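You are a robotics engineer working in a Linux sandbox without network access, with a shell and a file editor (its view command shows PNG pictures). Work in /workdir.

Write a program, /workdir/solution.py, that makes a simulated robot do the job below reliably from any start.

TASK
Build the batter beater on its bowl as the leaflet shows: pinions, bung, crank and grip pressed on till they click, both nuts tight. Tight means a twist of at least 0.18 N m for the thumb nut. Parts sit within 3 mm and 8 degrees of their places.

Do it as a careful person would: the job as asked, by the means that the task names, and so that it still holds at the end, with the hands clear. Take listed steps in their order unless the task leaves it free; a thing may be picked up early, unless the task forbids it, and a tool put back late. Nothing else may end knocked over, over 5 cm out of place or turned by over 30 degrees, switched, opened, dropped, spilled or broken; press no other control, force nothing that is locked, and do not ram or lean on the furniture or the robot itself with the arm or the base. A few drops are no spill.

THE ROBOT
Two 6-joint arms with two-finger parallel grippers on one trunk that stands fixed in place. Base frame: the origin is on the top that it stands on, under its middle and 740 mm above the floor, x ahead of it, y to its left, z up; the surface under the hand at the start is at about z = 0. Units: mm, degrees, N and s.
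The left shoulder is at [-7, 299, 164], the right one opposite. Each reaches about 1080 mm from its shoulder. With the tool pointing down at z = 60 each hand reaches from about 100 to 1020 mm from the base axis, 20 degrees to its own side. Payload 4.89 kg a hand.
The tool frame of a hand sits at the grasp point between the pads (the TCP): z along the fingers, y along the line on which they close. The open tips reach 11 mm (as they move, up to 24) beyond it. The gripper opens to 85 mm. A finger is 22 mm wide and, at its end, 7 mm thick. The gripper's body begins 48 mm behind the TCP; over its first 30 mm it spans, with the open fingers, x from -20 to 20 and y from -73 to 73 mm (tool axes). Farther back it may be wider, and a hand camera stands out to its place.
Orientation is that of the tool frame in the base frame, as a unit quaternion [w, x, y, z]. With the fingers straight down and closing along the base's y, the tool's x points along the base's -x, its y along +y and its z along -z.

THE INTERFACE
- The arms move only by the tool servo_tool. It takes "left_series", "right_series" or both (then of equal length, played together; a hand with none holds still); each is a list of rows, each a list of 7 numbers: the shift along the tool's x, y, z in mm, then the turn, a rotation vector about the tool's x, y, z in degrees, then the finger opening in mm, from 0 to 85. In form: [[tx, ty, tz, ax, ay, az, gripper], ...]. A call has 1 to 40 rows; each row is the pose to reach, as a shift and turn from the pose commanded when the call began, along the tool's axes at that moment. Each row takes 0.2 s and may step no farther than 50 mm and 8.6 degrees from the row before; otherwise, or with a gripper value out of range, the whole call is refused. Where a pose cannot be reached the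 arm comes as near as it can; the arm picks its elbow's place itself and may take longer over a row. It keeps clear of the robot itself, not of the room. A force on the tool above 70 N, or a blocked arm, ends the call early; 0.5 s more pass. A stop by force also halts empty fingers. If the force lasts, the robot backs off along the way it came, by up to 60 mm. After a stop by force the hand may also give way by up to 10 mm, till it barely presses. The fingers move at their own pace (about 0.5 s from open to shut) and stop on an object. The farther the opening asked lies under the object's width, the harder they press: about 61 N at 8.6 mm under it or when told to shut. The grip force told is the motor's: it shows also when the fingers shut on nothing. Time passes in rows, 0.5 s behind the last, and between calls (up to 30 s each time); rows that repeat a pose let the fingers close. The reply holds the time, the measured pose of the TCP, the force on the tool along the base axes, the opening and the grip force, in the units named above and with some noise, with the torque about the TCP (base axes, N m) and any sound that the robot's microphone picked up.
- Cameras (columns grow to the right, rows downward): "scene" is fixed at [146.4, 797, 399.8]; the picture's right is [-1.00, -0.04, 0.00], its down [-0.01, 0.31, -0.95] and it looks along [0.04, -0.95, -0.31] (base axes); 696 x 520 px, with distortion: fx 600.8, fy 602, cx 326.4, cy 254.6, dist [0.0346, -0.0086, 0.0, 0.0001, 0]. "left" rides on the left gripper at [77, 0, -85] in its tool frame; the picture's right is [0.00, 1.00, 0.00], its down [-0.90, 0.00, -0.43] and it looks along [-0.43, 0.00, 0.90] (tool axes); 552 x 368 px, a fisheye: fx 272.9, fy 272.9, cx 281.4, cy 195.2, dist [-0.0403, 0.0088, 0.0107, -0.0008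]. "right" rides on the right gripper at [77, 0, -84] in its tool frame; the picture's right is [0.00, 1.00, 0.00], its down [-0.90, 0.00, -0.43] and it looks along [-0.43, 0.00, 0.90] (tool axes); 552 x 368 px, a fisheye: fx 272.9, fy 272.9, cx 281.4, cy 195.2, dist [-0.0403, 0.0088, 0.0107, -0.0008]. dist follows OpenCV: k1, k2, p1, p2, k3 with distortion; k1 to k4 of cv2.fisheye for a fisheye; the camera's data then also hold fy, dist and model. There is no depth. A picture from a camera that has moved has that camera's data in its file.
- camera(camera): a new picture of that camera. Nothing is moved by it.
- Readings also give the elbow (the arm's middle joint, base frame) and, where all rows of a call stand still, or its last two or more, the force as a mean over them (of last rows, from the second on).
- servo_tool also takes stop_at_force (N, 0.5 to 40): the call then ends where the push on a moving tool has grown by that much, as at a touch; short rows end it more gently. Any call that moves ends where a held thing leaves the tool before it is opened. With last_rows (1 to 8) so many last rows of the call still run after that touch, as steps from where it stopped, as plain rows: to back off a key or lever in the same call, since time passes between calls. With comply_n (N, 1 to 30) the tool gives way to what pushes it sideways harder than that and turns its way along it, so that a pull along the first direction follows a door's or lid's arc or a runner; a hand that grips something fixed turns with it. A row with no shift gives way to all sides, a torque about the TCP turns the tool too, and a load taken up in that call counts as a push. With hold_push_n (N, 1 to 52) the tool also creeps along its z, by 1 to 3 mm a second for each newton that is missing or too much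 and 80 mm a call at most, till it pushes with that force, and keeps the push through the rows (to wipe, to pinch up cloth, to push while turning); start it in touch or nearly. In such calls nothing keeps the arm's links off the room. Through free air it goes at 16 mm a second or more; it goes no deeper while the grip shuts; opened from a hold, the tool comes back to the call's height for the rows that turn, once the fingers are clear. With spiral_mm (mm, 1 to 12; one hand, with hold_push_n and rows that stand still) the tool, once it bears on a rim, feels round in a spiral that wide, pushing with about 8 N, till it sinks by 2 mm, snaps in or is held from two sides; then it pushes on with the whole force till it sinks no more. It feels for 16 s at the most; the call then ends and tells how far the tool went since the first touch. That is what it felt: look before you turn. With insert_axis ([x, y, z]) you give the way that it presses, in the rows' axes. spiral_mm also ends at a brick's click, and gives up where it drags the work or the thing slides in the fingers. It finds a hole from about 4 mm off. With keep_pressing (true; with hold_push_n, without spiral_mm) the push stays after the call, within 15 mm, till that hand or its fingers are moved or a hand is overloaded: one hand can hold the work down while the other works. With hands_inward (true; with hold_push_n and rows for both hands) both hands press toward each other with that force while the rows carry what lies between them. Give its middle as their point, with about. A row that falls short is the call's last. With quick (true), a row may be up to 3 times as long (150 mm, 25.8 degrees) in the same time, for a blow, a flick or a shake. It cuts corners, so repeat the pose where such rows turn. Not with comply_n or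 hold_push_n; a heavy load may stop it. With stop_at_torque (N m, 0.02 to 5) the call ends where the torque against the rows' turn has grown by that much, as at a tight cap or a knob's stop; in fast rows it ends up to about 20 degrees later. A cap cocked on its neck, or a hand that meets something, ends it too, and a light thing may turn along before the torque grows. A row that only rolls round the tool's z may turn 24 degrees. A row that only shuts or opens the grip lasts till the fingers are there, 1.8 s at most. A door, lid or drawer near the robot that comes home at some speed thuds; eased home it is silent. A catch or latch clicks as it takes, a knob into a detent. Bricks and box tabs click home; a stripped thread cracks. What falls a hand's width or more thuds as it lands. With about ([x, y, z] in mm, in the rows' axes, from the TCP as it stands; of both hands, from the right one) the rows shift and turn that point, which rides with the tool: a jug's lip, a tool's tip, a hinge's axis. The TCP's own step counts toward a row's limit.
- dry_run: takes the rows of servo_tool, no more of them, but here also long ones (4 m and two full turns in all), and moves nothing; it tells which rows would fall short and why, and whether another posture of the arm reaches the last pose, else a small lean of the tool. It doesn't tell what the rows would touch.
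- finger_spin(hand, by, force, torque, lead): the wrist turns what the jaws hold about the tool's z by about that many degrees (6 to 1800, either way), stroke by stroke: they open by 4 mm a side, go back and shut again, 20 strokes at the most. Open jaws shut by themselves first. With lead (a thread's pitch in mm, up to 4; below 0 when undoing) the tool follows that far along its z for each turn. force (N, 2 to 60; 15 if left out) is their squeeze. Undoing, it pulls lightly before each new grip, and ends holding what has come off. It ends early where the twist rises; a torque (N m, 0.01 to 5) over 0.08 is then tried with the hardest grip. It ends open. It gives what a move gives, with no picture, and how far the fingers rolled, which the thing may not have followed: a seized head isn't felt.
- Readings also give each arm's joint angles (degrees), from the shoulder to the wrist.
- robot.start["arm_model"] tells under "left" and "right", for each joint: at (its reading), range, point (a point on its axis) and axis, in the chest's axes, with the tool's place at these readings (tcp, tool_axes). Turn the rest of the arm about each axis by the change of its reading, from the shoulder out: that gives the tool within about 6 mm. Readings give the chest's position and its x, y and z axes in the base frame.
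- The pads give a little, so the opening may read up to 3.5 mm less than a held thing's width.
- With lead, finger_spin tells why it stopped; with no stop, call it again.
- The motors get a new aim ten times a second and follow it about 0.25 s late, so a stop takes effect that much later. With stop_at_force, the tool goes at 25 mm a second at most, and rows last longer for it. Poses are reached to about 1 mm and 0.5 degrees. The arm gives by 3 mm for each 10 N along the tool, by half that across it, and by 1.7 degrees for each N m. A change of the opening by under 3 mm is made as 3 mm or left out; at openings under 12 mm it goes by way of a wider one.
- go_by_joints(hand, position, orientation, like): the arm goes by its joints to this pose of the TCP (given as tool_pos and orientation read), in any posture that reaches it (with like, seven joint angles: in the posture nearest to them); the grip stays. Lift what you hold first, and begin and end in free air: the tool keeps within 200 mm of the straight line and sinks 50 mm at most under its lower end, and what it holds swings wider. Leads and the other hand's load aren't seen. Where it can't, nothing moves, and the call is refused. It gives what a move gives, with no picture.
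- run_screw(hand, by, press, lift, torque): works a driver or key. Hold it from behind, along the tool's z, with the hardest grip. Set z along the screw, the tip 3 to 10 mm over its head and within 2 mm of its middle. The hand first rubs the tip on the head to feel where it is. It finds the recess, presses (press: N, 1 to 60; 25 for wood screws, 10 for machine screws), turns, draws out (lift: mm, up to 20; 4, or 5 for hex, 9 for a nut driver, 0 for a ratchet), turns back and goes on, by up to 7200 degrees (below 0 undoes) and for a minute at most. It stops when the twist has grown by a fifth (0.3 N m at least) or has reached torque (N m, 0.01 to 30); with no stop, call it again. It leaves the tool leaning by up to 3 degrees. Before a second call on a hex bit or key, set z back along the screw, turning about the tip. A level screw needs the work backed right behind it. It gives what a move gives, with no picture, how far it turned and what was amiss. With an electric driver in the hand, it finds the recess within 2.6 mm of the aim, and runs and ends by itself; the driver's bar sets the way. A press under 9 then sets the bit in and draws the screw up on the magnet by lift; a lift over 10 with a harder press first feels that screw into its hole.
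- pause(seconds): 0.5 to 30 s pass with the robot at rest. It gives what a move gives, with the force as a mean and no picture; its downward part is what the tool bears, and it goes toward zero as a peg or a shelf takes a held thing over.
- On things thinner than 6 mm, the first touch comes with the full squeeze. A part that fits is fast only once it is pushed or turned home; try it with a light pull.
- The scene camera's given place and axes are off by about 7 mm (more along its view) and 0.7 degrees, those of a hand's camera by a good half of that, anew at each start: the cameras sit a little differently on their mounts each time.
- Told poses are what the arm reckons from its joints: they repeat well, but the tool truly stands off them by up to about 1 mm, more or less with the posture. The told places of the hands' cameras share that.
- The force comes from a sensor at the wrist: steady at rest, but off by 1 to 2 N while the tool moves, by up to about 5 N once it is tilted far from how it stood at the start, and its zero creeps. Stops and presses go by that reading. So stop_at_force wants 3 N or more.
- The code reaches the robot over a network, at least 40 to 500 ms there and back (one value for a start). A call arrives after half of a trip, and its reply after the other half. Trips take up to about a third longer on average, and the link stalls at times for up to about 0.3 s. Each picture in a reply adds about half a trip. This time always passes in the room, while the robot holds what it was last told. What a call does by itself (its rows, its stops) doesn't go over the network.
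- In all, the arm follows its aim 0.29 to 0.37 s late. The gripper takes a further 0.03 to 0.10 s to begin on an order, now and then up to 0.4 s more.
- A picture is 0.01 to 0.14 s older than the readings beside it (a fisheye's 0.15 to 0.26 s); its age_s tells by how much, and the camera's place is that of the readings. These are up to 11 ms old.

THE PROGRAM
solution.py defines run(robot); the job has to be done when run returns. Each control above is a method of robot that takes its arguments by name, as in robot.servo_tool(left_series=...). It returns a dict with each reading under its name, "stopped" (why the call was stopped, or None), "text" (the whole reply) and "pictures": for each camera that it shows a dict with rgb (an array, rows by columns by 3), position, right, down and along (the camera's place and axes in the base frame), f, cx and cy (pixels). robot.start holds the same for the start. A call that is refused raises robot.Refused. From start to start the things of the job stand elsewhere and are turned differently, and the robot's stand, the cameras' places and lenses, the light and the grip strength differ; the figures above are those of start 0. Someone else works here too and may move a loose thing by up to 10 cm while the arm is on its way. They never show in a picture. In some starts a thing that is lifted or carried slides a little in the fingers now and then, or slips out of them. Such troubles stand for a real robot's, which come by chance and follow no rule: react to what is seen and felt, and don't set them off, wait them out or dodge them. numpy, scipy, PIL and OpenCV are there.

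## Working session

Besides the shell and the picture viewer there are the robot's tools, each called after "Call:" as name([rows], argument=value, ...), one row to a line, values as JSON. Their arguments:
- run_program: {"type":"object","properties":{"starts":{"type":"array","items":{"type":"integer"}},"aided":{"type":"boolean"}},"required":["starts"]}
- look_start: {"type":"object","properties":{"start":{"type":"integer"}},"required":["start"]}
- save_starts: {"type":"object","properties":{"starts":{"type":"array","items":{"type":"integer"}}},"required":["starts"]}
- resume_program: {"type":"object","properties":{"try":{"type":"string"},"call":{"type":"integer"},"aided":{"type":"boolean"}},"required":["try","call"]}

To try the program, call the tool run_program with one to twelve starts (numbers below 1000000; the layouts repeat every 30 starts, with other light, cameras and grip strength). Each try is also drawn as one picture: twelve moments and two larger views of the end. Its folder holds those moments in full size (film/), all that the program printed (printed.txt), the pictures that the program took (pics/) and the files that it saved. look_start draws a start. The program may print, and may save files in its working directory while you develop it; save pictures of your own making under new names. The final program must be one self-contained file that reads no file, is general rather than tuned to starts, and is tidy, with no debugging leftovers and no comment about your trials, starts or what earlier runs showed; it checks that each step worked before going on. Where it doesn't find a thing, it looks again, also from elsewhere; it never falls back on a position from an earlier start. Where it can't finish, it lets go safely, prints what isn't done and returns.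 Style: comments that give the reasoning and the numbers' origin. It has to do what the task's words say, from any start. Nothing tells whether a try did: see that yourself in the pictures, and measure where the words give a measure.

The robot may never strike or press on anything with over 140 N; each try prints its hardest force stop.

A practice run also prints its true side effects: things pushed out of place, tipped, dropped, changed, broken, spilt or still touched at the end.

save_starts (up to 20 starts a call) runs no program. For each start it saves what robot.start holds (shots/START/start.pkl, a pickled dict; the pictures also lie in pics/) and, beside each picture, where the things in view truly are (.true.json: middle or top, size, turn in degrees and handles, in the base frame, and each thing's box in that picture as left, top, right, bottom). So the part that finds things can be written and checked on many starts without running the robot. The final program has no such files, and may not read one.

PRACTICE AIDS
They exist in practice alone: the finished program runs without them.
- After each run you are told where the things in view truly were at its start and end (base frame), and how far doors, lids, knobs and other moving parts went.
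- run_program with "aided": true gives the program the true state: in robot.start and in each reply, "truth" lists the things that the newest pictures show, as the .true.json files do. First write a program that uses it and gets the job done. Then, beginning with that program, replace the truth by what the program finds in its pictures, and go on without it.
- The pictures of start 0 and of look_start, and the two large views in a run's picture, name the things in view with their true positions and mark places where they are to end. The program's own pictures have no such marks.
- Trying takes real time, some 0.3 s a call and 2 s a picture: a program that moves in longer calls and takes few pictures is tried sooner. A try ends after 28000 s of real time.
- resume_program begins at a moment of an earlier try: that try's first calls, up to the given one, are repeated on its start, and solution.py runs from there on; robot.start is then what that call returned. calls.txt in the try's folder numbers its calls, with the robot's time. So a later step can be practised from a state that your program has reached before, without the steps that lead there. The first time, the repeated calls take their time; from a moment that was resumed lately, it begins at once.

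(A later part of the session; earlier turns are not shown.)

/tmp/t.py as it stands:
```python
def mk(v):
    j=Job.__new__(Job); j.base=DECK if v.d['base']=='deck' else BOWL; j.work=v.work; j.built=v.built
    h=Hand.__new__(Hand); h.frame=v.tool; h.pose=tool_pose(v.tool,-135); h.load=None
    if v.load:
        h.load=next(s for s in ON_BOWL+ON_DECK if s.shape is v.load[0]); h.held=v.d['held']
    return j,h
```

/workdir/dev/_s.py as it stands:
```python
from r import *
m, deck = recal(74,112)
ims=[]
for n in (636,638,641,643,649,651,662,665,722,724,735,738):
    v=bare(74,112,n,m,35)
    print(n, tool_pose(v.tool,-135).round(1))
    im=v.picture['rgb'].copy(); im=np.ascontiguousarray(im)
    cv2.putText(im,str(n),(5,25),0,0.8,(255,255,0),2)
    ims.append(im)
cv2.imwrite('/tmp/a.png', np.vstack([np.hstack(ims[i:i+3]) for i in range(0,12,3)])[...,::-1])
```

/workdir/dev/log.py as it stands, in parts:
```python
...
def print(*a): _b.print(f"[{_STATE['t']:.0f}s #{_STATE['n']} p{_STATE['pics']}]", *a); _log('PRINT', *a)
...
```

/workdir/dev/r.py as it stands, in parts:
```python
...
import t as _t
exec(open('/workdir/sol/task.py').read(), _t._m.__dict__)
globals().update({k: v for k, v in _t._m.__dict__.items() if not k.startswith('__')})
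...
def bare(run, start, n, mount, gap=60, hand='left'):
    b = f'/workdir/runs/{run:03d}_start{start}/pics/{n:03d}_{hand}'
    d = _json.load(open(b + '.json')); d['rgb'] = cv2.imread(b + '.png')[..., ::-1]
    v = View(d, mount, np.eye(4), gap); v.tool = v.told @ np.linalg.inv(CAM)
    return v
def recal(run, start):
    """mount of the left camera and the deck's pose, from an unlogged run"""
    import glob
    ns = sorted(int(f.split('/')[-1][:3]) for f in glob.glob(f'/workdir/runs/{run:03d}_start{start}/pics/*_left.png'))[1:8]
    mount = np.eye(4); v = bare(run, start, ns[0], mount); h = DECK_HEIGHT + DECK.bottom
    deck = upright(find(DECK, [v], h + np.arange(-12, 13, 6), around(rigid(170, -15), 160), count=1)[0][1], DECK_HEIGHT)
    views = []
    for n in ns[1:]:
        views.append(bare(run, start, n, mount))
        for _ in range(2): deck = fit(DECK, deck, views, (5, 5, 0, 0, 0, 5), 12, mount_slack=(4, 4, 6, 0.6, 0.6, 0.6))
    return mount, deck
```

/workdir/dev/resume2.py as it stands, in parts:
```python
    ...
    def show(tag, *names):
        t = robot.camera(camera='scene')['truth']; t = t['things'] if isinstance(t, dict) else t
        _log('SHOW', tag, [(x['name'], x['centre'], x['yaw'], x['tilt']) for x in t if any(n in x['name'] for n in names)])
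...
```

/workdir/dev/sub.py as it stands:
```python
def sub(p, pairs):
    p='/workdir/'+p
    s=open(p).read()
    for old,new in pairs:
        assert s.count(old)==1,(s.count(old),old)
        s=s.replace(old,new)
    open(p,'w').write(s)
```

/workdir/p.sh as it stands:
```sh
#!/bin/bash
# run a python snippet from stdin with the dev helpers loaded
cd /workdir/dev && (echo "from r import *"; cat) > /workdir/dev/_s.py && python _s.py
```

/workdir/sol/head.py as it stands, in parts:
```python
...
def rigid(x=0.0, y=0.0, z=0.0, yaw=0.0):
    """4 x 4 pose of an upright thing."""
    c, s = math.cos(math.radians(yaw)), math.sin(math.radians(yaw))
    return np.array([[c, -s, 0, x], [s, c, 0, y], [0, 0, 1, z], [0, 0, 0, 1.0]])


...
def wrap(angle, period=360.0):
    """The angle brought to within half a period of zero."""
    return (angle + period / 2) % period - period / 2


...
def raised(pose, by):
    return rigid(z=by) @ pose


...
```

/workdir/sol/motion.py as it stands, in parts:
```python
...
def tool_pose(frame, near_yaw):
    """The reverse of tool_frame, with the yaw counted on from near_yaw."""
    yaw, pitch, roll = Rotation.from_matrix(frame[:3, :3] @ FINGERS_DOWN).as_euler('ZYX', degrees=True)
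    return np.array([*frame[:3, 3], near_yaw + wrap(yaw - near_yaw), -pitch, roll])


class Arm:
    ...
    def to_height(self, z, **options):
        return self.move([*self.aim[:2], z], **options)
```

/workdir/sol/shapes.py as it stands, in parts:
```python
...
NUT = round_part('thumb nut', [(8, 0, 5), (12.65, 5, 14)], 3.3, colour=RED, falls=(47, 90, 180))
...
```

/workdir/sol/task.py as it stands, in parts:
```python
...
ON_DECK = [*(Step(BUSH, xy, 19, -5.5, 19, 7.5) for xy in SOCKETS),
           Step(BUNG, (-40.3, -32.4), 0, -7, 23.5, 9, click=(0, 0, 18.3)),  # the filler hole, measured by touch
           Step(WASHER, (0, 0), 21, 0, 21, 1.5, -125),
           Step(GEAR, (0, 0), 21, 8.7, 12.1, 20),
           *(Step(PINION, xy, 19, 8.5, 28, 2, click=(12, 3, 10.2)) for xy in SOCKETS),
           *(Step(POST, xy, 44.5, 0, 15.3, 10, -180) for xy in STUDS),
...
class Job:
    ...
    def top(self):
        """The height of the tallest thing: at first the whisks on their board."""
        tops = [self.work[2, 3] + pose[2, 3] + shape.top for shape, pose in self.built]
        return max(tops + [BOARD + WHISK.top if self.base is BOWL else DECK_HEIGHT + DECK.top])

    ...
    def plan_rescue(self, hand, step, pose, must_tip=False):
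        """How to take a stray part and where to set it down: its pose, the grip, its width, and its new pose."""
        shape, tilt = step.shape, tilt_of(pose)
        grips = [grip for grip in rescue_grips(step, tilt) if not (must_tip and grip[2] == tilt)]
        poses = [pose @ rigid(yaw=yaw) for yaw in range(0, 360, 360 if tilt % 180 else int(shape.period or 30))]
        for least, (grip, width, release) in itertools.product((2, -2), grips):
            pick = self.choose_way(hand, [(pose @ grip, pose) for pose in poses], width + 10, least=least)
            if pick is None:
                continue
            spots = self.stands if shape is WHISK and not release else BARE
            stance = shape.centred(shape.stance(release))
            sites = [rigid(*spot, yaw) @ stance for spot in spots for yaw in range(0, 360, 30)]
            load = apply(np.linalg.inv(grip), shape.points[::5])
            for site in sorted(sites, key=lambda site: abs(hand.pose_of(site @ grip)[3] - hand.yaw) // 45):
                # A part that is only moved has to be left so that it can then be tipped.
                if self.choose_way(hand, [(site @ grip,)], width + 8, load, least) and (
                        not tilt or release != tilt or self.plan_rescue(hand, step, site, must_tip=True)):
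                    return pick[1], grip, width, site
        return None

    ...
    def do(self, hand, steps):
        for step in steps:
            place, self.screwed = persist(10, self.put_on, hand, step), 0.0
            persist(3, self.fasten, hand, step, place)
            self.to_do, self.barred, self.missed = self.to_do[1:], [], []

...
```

View /tmp/a.png

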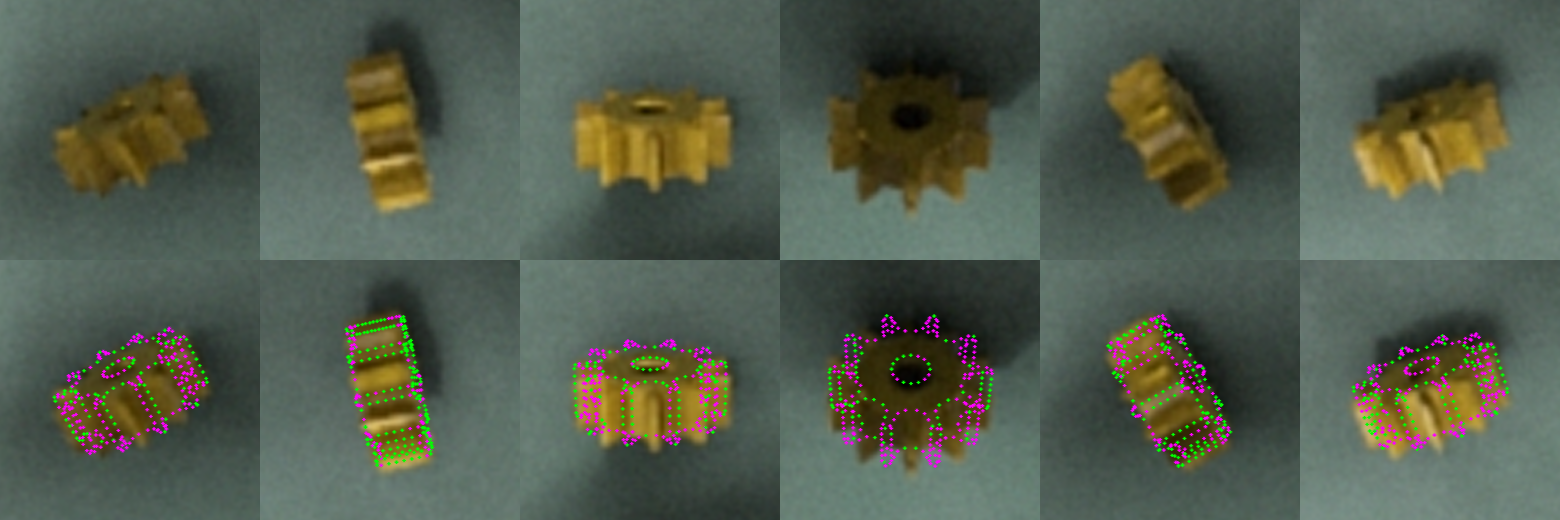

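```bash
cd /workdir && sed -i "s/int(f.split('\/')\[-1\]\[:3\])/int(f.split('\/')[-1].split('_')[0])/" dev/r.py && ./p.sh <<'E'
m, deck = recal(74,112)
ims=[]
for n in (636,638,641,643,649,651,662,665,722,724,735,738):
    v=bare(74,112,n,m,35)
    print(n, tool_pose(v.tool,-135).round(1))
    im=v.picture['rgb'].copy(); im=np.ascontiguousarray(im)
    cv2.putText(im,str(n),(5,25),0,0.8,(255,255,0),2)
    ims.append(im)
cv2.imwrite('/tmp/crank112.png', np.vstack([np.hstack(ims[i:i+3]) for i in range(0,12,3)])[...,::-1])
E
```

```text
Traceback (most recent call last):
  File "/workdir/dev/_s.py", line 5, in <module>
    v=bare(74,112,n,m,35)
  File "/workdir/dev/r.py", line 32, in bare
    d = _json.load(open(b + '.json')); d['rgb'] = cv2.imread(b + '.png')[..., ::-1]
                   ~~~~^^^^^^^^^^^^^
FileNotFoundError: [Errno 2] No such file or directory: '/workdir/runs/074_start112/pics/636_left.json'
```

View /tmp/crank112.png

```text
The path /tmp/crank112.png does not exist. Please provide a valid path.
```

```bash
cd /workdir && ./p.sh <<'E'
m, deck = recal(74,112)
ims=[]
for n in (636,638,641,643,649,651,662,665,722,724,735,738):
    n+=1
    v=bare(74,112,n,m,35)
    print(n, tool_pose(v.tool,-135).round(1))
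    im=v.picture['rgb'].copy(); im=np.ascontiguousarray(im)
    cv2.putText(im,str(n),(5,25),0,0.8,(255,255,0),2)
    ims.append(im)
cv2.imwrite('/tmp/crank112.png', np.vstack([np.hstack(ims[i:i+3]) for i in range(0,12,3)])[...,::-1])
E
```

```text
637 [ 129.6    6.4  173.1 -113.4    9.6    0.1]Traceback (most recent call last):
  File "/workdir/dev/_s.py", line 6, in <module>
    v=bare(74,112,n,m,35)
  File "/workdir/dev/r.py", line 32, in bare
    d = _json.load(open(b + '.json')); d['rgb'] = cv2.imread(b + '.png')[..., ::-1]
                   ~~~~^^^^^^^^^^^^^
FileNotFoundError: [Errno 2] No such file or directory: '/workdir/runs/074_start112/pics/639_left.json'
```

View /tmp/crank112.png

```text
The path /tmp/crank112.png does not exist. Please provide a valid path.
```

```bash
cd /workdir && ls runs/074_start112/pics | grep left.png | sed 's/_.*//' | sort -n | awk '$1>520 && $1<800' | tr '\n' ' '; echo; awk '/camera/ && $1>520 && $1<800 {printf "%s ", $1}' runs/074_start112/calls.txt
```

```text
522 526 528 534 536 538 540 549 551 555 557 563 626 629 633 635 637 642 690 692 695 697 699 703 705 717 720 777 779 790 793 
575 577 581 583 585 590 636 638 641 643 645 649 651 662 665 722 724 735 738 795 797 
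```

```bash
cd /workdir && ./p.sh <<'E'
m, deck = recal(74,112)
ims=[]
for n in (642,690,692,695,697,699,703,705,717,720,777,779):
    v=bare(74,112,n,m,35)
    print(n, tool_pose(v.tool,-135).round(1))
    im=v.picture['rgb'].copy(); im=np.ascontiguousarray(im)
    cv2.putText(im,str(n),(5,25),0,0.8,(255,255,0),2)
    ims.append(im)
cv2.imwrite('/tmp/crank112.png', np.vstack([np.hstack(ims[i:i+3]) for i in range(0,12,3)])[...,::-1])
E
```

```text
642 [ 119.4  -17.1  219.1 -113.4    0.3    0.1]
690 [ 260.4 -180.5  108.6  -90.2    0.4   -0.1]
692 [ 258.6 -180.8   37.2  -89.1    0.4   -0.1]
695 [ 185.8 -250.   215.4  -90.1    0.     0.2]
697 [  86.  -249.8  216.5  -90.1    0.     0.2]
699 [ 130.7 -305.   216.3  -90.1    0.3    0. ]
703 [ 214.6 -266.3   99.   -10.7   -0.1   -0.2]
705 [ 214.8 -266.8   29.2  -11.2   -0.1   -0.2]
717 [400.2 160.7  97.5 -58.6   0.1   0. ]
720 [ 400.6  159.6   97.4 -135.     0.1   -0. ]
777 [ 400.6  159.8   88.6 -119.1    0.     0.2]
779 [ 401.4  159.4   19.1 -118.6    0.1    0.2]
```

View /tmp/crank112.png

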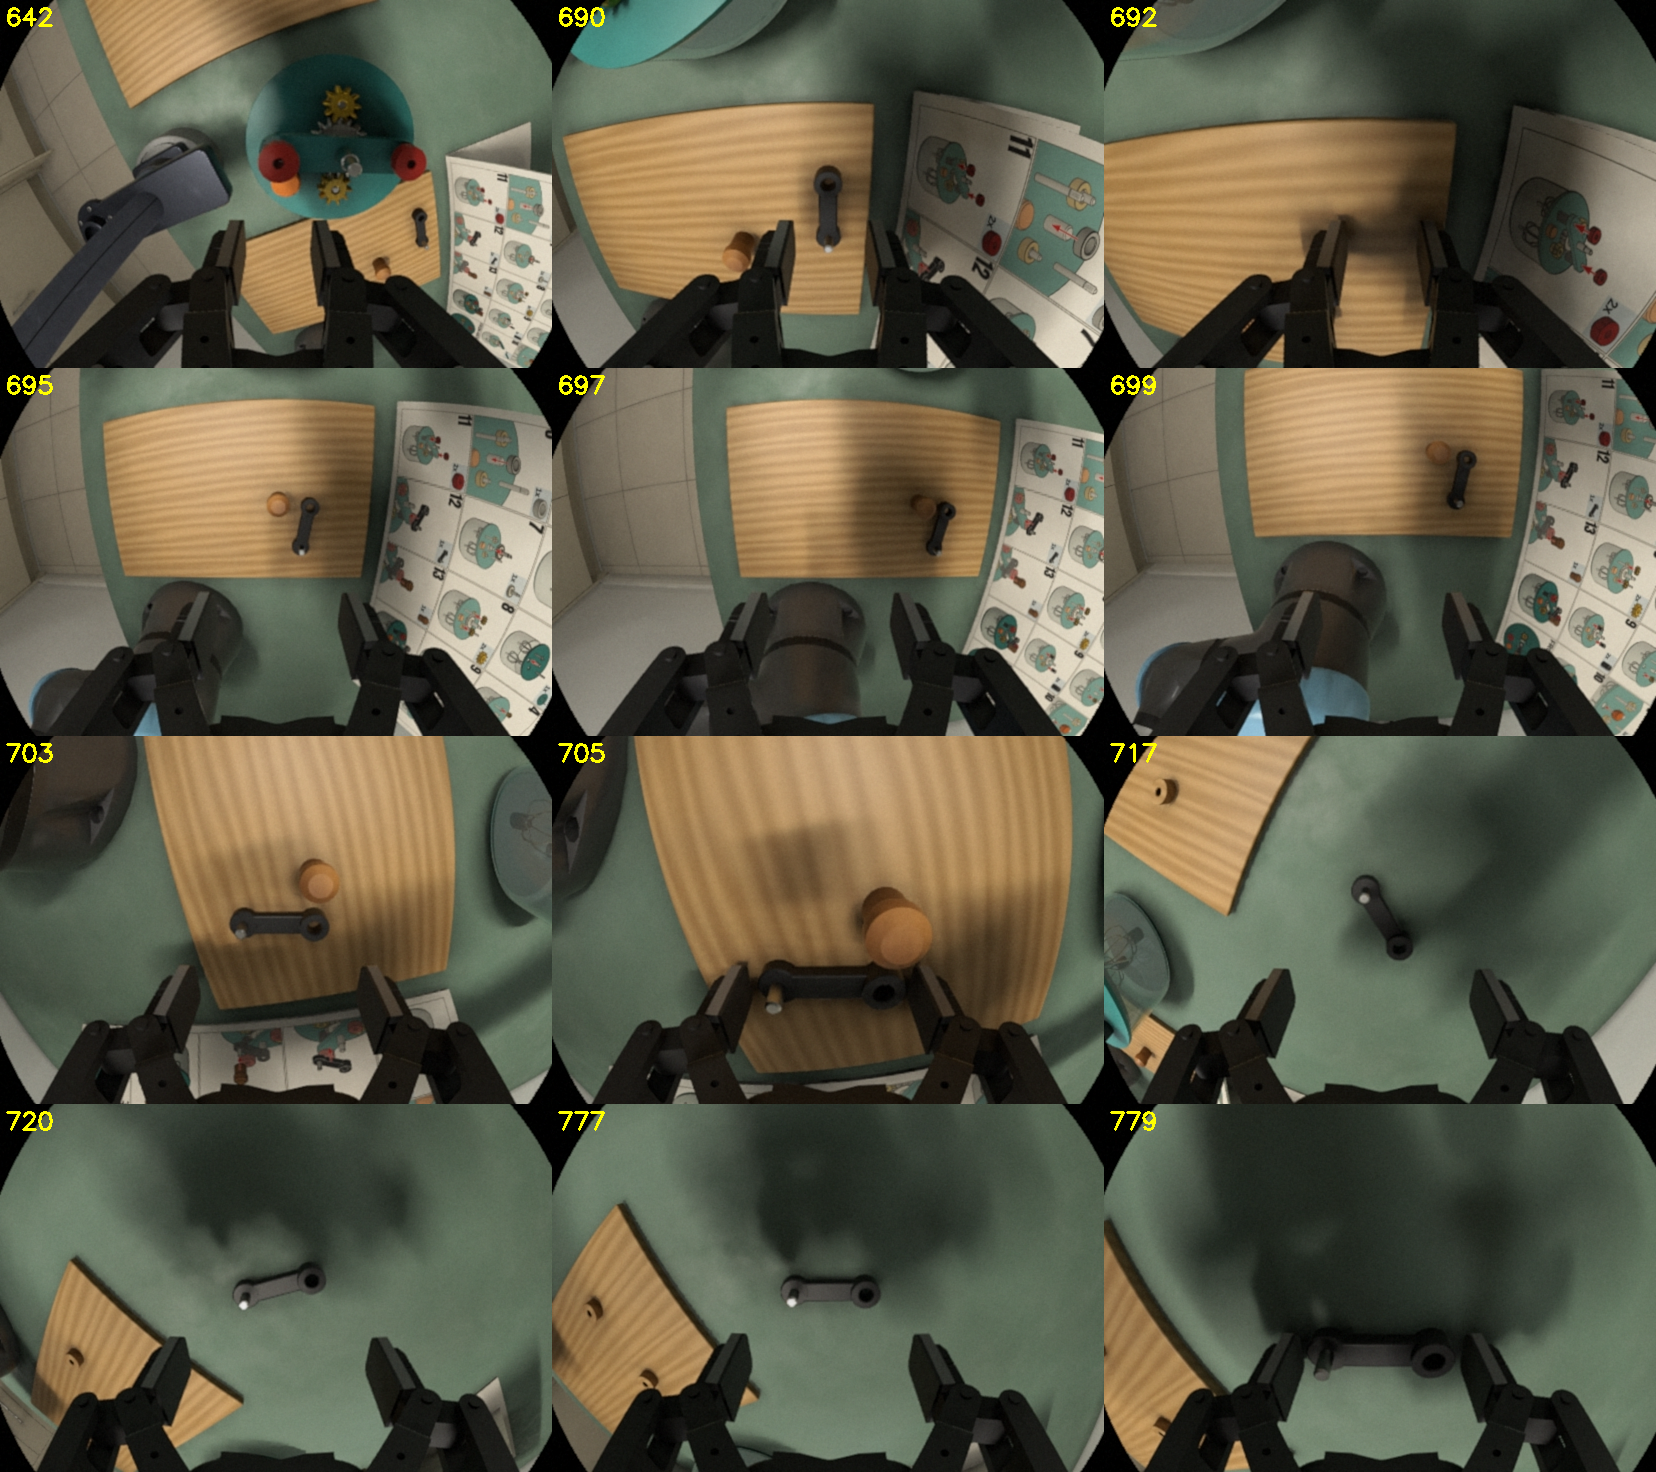

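```bash
cd /workdir/dev && python - <<'E'
from sub import sub
sub('sol/task.py', [("""            sites = [rigid(*spot, yaw) @ stance for spot in spots for yaw in range(0, 360, 30)]
""", """            # A part that ends on its foot is turned so that its usual grip lies well within the wrist's range.
            sites = [rigid(*spot, yaw) @ stance for spot in spots for yaw in range(0, 360, 30)
                     if abs(release) > 15 or abs(wrap(yaw + step.yaw - hand.yaw, shape.period or 1)) <= 60]
""")])
E
cd /workdir && diff <(cat sol/head.py sol/motion.py sol/shapes.py sol/vision.py sol/task.py) bak/solution_074.py; python dev/resume2.py 74 112 12 <<'E'
job.built[-2:] = [(NUT, raised(p, -6)) for _, p in job.built[-2:]]
show('before', 'crank')
job.do(left, ON_DECK[12:])
show('after', 'crank')
left.to_height(job.top() + 130)
print('resumed steps done')
E
```

```text
1273,1275c1273
<             # A part that ends on its foot is turned so that its usual grip lies well within the wrist's range.
<             sites = [rigid(*spot, yaw) @ stance for spot in spots for yaw in range(0, 360, 30)
<                      if abs(release) > 15 or abs(wrap(yaw + step.yaw - hand.yaw, shape.period or 1)) <= 60]
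---
>             sites = [rigid(*spot, yaw) @ stance for spot in spots for yaw in range(0, 360, 30)]
```

Call:
resume_program(try="074_start112", call=639, aided=true)

```text
start 112: the program ran to its end; ended at 1456 s after 79 calls; force stops 0; side effects: none; picture: runs/075_start112/film.png
truly, at the start (base frame, mm): whisking bowl middle [165.0, -17.0, 44.0], turned -109.0 degrees; wire whisk head middle [194.0, 258.0, 64.0], turned -90.0 degrees; wire whisk head middle [194.0, 168.0, 64.0], turned -90.0 degrees; gear deck middle [54.0, 214.0, 39.0], turned -90.0 degrees; beater bush middle [5.0, -164.0, 17.0], turned -90.0 degrees; bridge post middle [121.0, -164.0, 24.0], turned -90.0 degrees; beater bush middle [5.0, -230.0, 17.0], turned -90.0 degrees; bridge post middle [121.0, -230.0, 24.0], turned -90.0 degrees; gear washer middle [121.0, -296.0, 15.0], turned -90.0 degrees; drive gear middle [188.0, -168.0, 38.0], turned -90.0 degrees; gear bridge middle [264.0, 213.0, 15.0], turned 0.0 degrees; small pinion middle [63.0, -164.0, 15.0], turned -90.0 degrees; thumb nut middle [5.0, -296.0, 17.0], turned -90.0 degrees; small pinion middle [63.0, -230.0, 15.0], turned -90.0 degrees; thumb nut middle [63.0, -296.0, 17.0], turned -90.0 degrees; beater crank middle [258.0, -204.0, 22.0], turned -90.0 degrees
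truly, at the end (base frame, mm): whisking bowl middle [171.0, -17.0, 44.0], turned -114.0 degrees; wire whisk head middle [185.0, 14.0, 59.0], turned -113.0 degrees; gear deck middle [171.0, -17.0, 109.0], turned -112.0 degrees; drive gear middle [171.0, -17.0, 130.0], turned -110.0 degrees; gear bridge middle [171.0, -16.0, 124.0], turned -112.0 degrees; small pinion middle [185.0, 15.0, 107.0], turned -115.0 degrees; thumb nut middle [214.0, -34.0, 136.0], turned -134.0 degrees; small pinion middle [159.0, -47.0, 107.0], turned -115.0 degrees; thumb nut middle [129.0, 1.0, 136.0], turned -137.0 degrees; beater crank middle [162.0, -40.0, 157.0], turned -111.0 degrees; crank grip middle [154.0, -63.0, 171.0], turned -112.0 degrees; filler bung middle [122.0, -32.0, 96.0], turned -112.0 degrees; parts board middle [130.0, -230.0, 5.0], turned -90.0 degrees; parts board middle [132.0, 203.0, 11.0], turned -90.0 degrees; batter beater leaflet middle [409.0, -327.0, 133.0], turned -92.0 degrees
[1456s #79 p18] resumed steps done
```

```bash
cd /workdir && grep -n SHOW runs/075_start112/log.txt | cut -c1-300; cut -c1-170 runs/075_start112/log.txt | sed -n 1,45p; cat sol/head.py sol/motion.py sol/shapes.py sol/vision.py sol/task.py > solution.py && python -m py_compile solution.py && awk 'length>120' solution.py | wc -l; grep -nE "_log|open\(|truth|_Spy" solution.py
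```

```text
6:SHOW before [('beater crank', [215.0, -267.0, 22.0], -100.0, 0), ('crank grip', [185.0, -238.0, 27.0], -90.0, 0)]
125:SHOW after [('beater crank', [162.0, -40.0, 157.0], -111.0, 1), ('crank grip', [154.0, -63.0, 171.0], -112.0, 1)]
-- find_work
  l 1311s #1 [189.7, -50.6, 251.8, -90.1, -0.1, 0.4] err [-0.3, -0.6, -0.4, -0.1, -0.1, 0.4] F [-0.8, 0.3, 0.1] Mz -0.03 gap 35.2 0.1   
  pic p000 #2
-- search_work
* work True [170.82, -16.59, 92.82, -0.16, -0.26, -21.46] like 0.68 [([171.0, -17.0, 109.0], -112.0, 0)]
SHOW before [('beater crank', [215.0, -267.0, 22.0], -100.0, 0), ('crank grip', [185.0, -238.0, 27.0], -90.0, 0)]
==== crank (0, 0) t=1311 #3
  l 1319s #4 [184.3, -250.4, 214.5, -90.1, -0.2, 0.3] err [-0.7, -0.4, -0.5, -0.1, -0.2, 0.3] F [-0.9, 0.5, 0.3] Mz -0.02 gap 60.0 0.1 {'opening': 60}  
  pic p001 #5
  l 1322s #6 [84.3, -249.8, 215.3, -90.2, -0.2, -0.1] err [-0.7, 0.2, 0.3, -0.2, -0.2, -0.1] F [-0.8, 0.0, 0.5] Mz -0.03 gap 60.0 0.1 {'opening': 60}  
  pic p002 #7
  l 1324s #8 [130.0, -305.2, 214.9, -90.1, -0.2, -0.2] err [0.0, -0.2, -0.1, -0.1, -0.2, -0.2] F [-1.2, 0.3, 0.4] Mz -0.02 gap 60.0 0.0 {'opening': 60}  
  pic p003 #9
* survey crank [219.1, -243.9, 10.0] -11 t0 | grip [184.9, -238.3, 10.0] 0 t0
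-- take
  no way
  no way
-- rescue
  dry every row is in reach
* grasp [-10.7  -0. ] at [ 215. -267.   28.]
  dry every row is in reach
* grasp [-60.  -0.] at [400. 160.  18.]
  l 1334s #12 [214.5, -267.4, 97.8, -10.9, 0.2, -0.1] err [-0.2, -0.2, -0.1, -0.2, 0.2, -0.1] F [-0.2, -0.2, 0.3] Mz 0.0 gap 77.2 0.0 {'opening': np.float64(77.09)}  
  pic p004 #13
  l 1338s #14 [214.7, -267.6, 28.2, -11.4, 0.2, -0.1] err [-0.1, -0.6, 0.3, -0.2, 0.2, -0.1] F [-1.3, 0.1, 0.8] Mz -0.02 gap 77.2 0.1 {'stop_at_force': 5}  
  pic p005 #15
  l 1341s #16 [214.8, -267.7, 28.5, -11.4, 0.1, -0.2] err [] F [-0.7, 0.1, 2.9] Mz -0.02 gap 68.0 61.7   
  l 1343s #17 [214.5, -267.0, 206.5, -11.4, 0.2, -0.1] err [-0.3, 0.2, -0.0, -0.1, 0.2, -0.1] F [-0.6, -0.1, 0.3] Mz -0.03 gap 68.0 60.9   
-- set_down
  l 1348s #18 [398.1, 160.1, 42.2, -60.1, 0.0, -0.3] err [-1.3, 0.4, -1.3, 0.0, -0.1, -0.0] F [-1.1, 0.0, 0.0] Mz -0.02 gap 68.0 61.0   
  l 1349s #19 [399.6, 159.8, 40.2, -60.0, -0.1, -0.3] err [0.2, 0.1, -0.3, 0.1, -0.2, -0.1] F [-0.9, -0.2, -0.1] Mz -0.03 gap 68.0 61.9 {'stop_at_force': 5}  
  lined [163.07 267.03] miss [0.01 0.22] z -70.8
  l 1352s #20 [400.4, 159.6, 18.5, -60.1, -0.1, -0.3] err [1.0, -0.1, 2.7] F [-0.9, -0.3, 0.7] Mz -0.04 gap 68.0 61.5 {'stop_at_force': 4} {'stopped in row 1': 'force'} S
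  l 1354s #21 [399.6, 159.9, 33.6, -60.0, 0.0, -0.3] err [0.0, 0.2, 0.1] F [-0.4, -0.6, -0.2] Mz -0.04 gap 76.4 0.1   
  l 1355s #22 [399.5, 159.7, 79.2, -60.0, 0.0, -0.3] err [-0.1, 0.0, 0.7] F [-1.0, -0.5, -0.3] Mz -0.06 gap 76.4 0.1   
-- inspect crank p6 [400.0, 160.0, 12.0] t0
  dry every row is in reach
* grasp [-58.5  -0. ] at [400. 160.  97.]
  l 1359s #24 [399.9, 160.4, 96.3, -58.4, 0.1, -0.2] err [-0.1, 0.4, -0.6, 0.1, 0.1, -0.2] F [-0.5, 0.2, 0.0] Mz -0.02 gap 85.2 0.1 {'opening': 85}  
  pic p006 #25
  dry every row is in reach
* grasp [-135.   -0.] at [400. 160.  97.]
  l 1364s #27 [400.1, 160.2, 96.9, -134.9, 0.0, 0.1] err [0.1, 0.2, 0.0, 0.1, 0.0, 0.1] F [-0.2, 0.1, 0.0] Mz -0.02 gap 85.2 0.1 {'opening': 85}  
  pic p007 #28
  dry  6: joint 6 at its end (1 is at the shoulder); short by 1.0 mm and 16.
0
```

View /workdir/runs/075_start112/film.png

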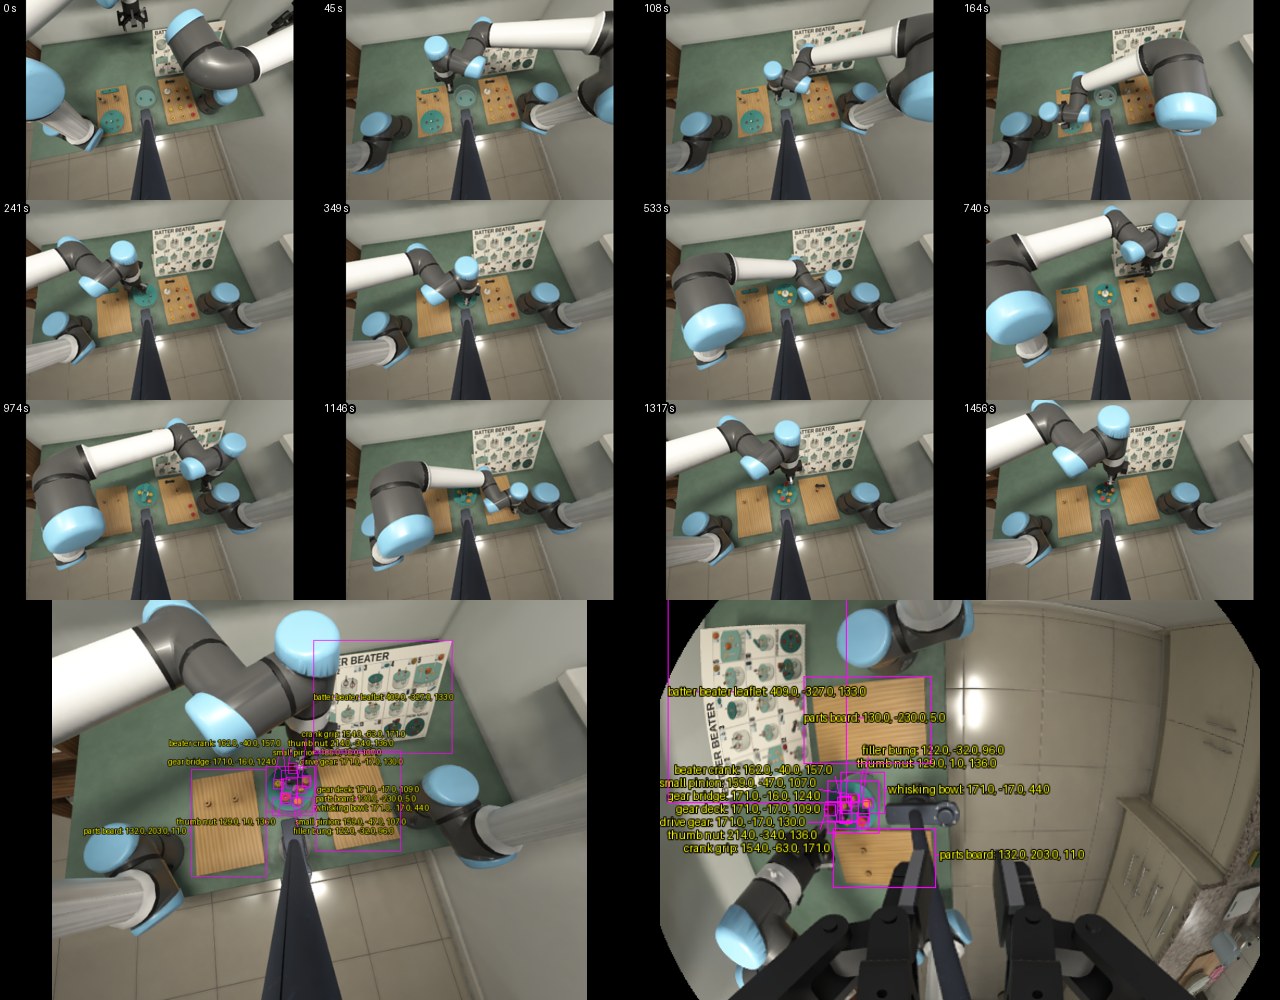

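```bash
cd /workdir && cp solution.py bak/solution_076.py && cp -r sol bak/sol_076 && diff solution.py bak/solution_074.py
```

```text
1273,1275c1273
<             # A part that ends on its foot is turned so that its usual grip lies well within the wrist's range.
<             sites = [rigid(*spot, yaw) @ stance for spot in spots for yaw in range(0, 360, 30)
<                      if abs(release) > 15 or abs(wrap(yaw + step.yaw - hand.yaw, shape.period or 1)) <= 60]
---
>             sites = [rigid(*spot, yaw) @ stance for spot in spots for yaw in range(0, 360, 30)]
```

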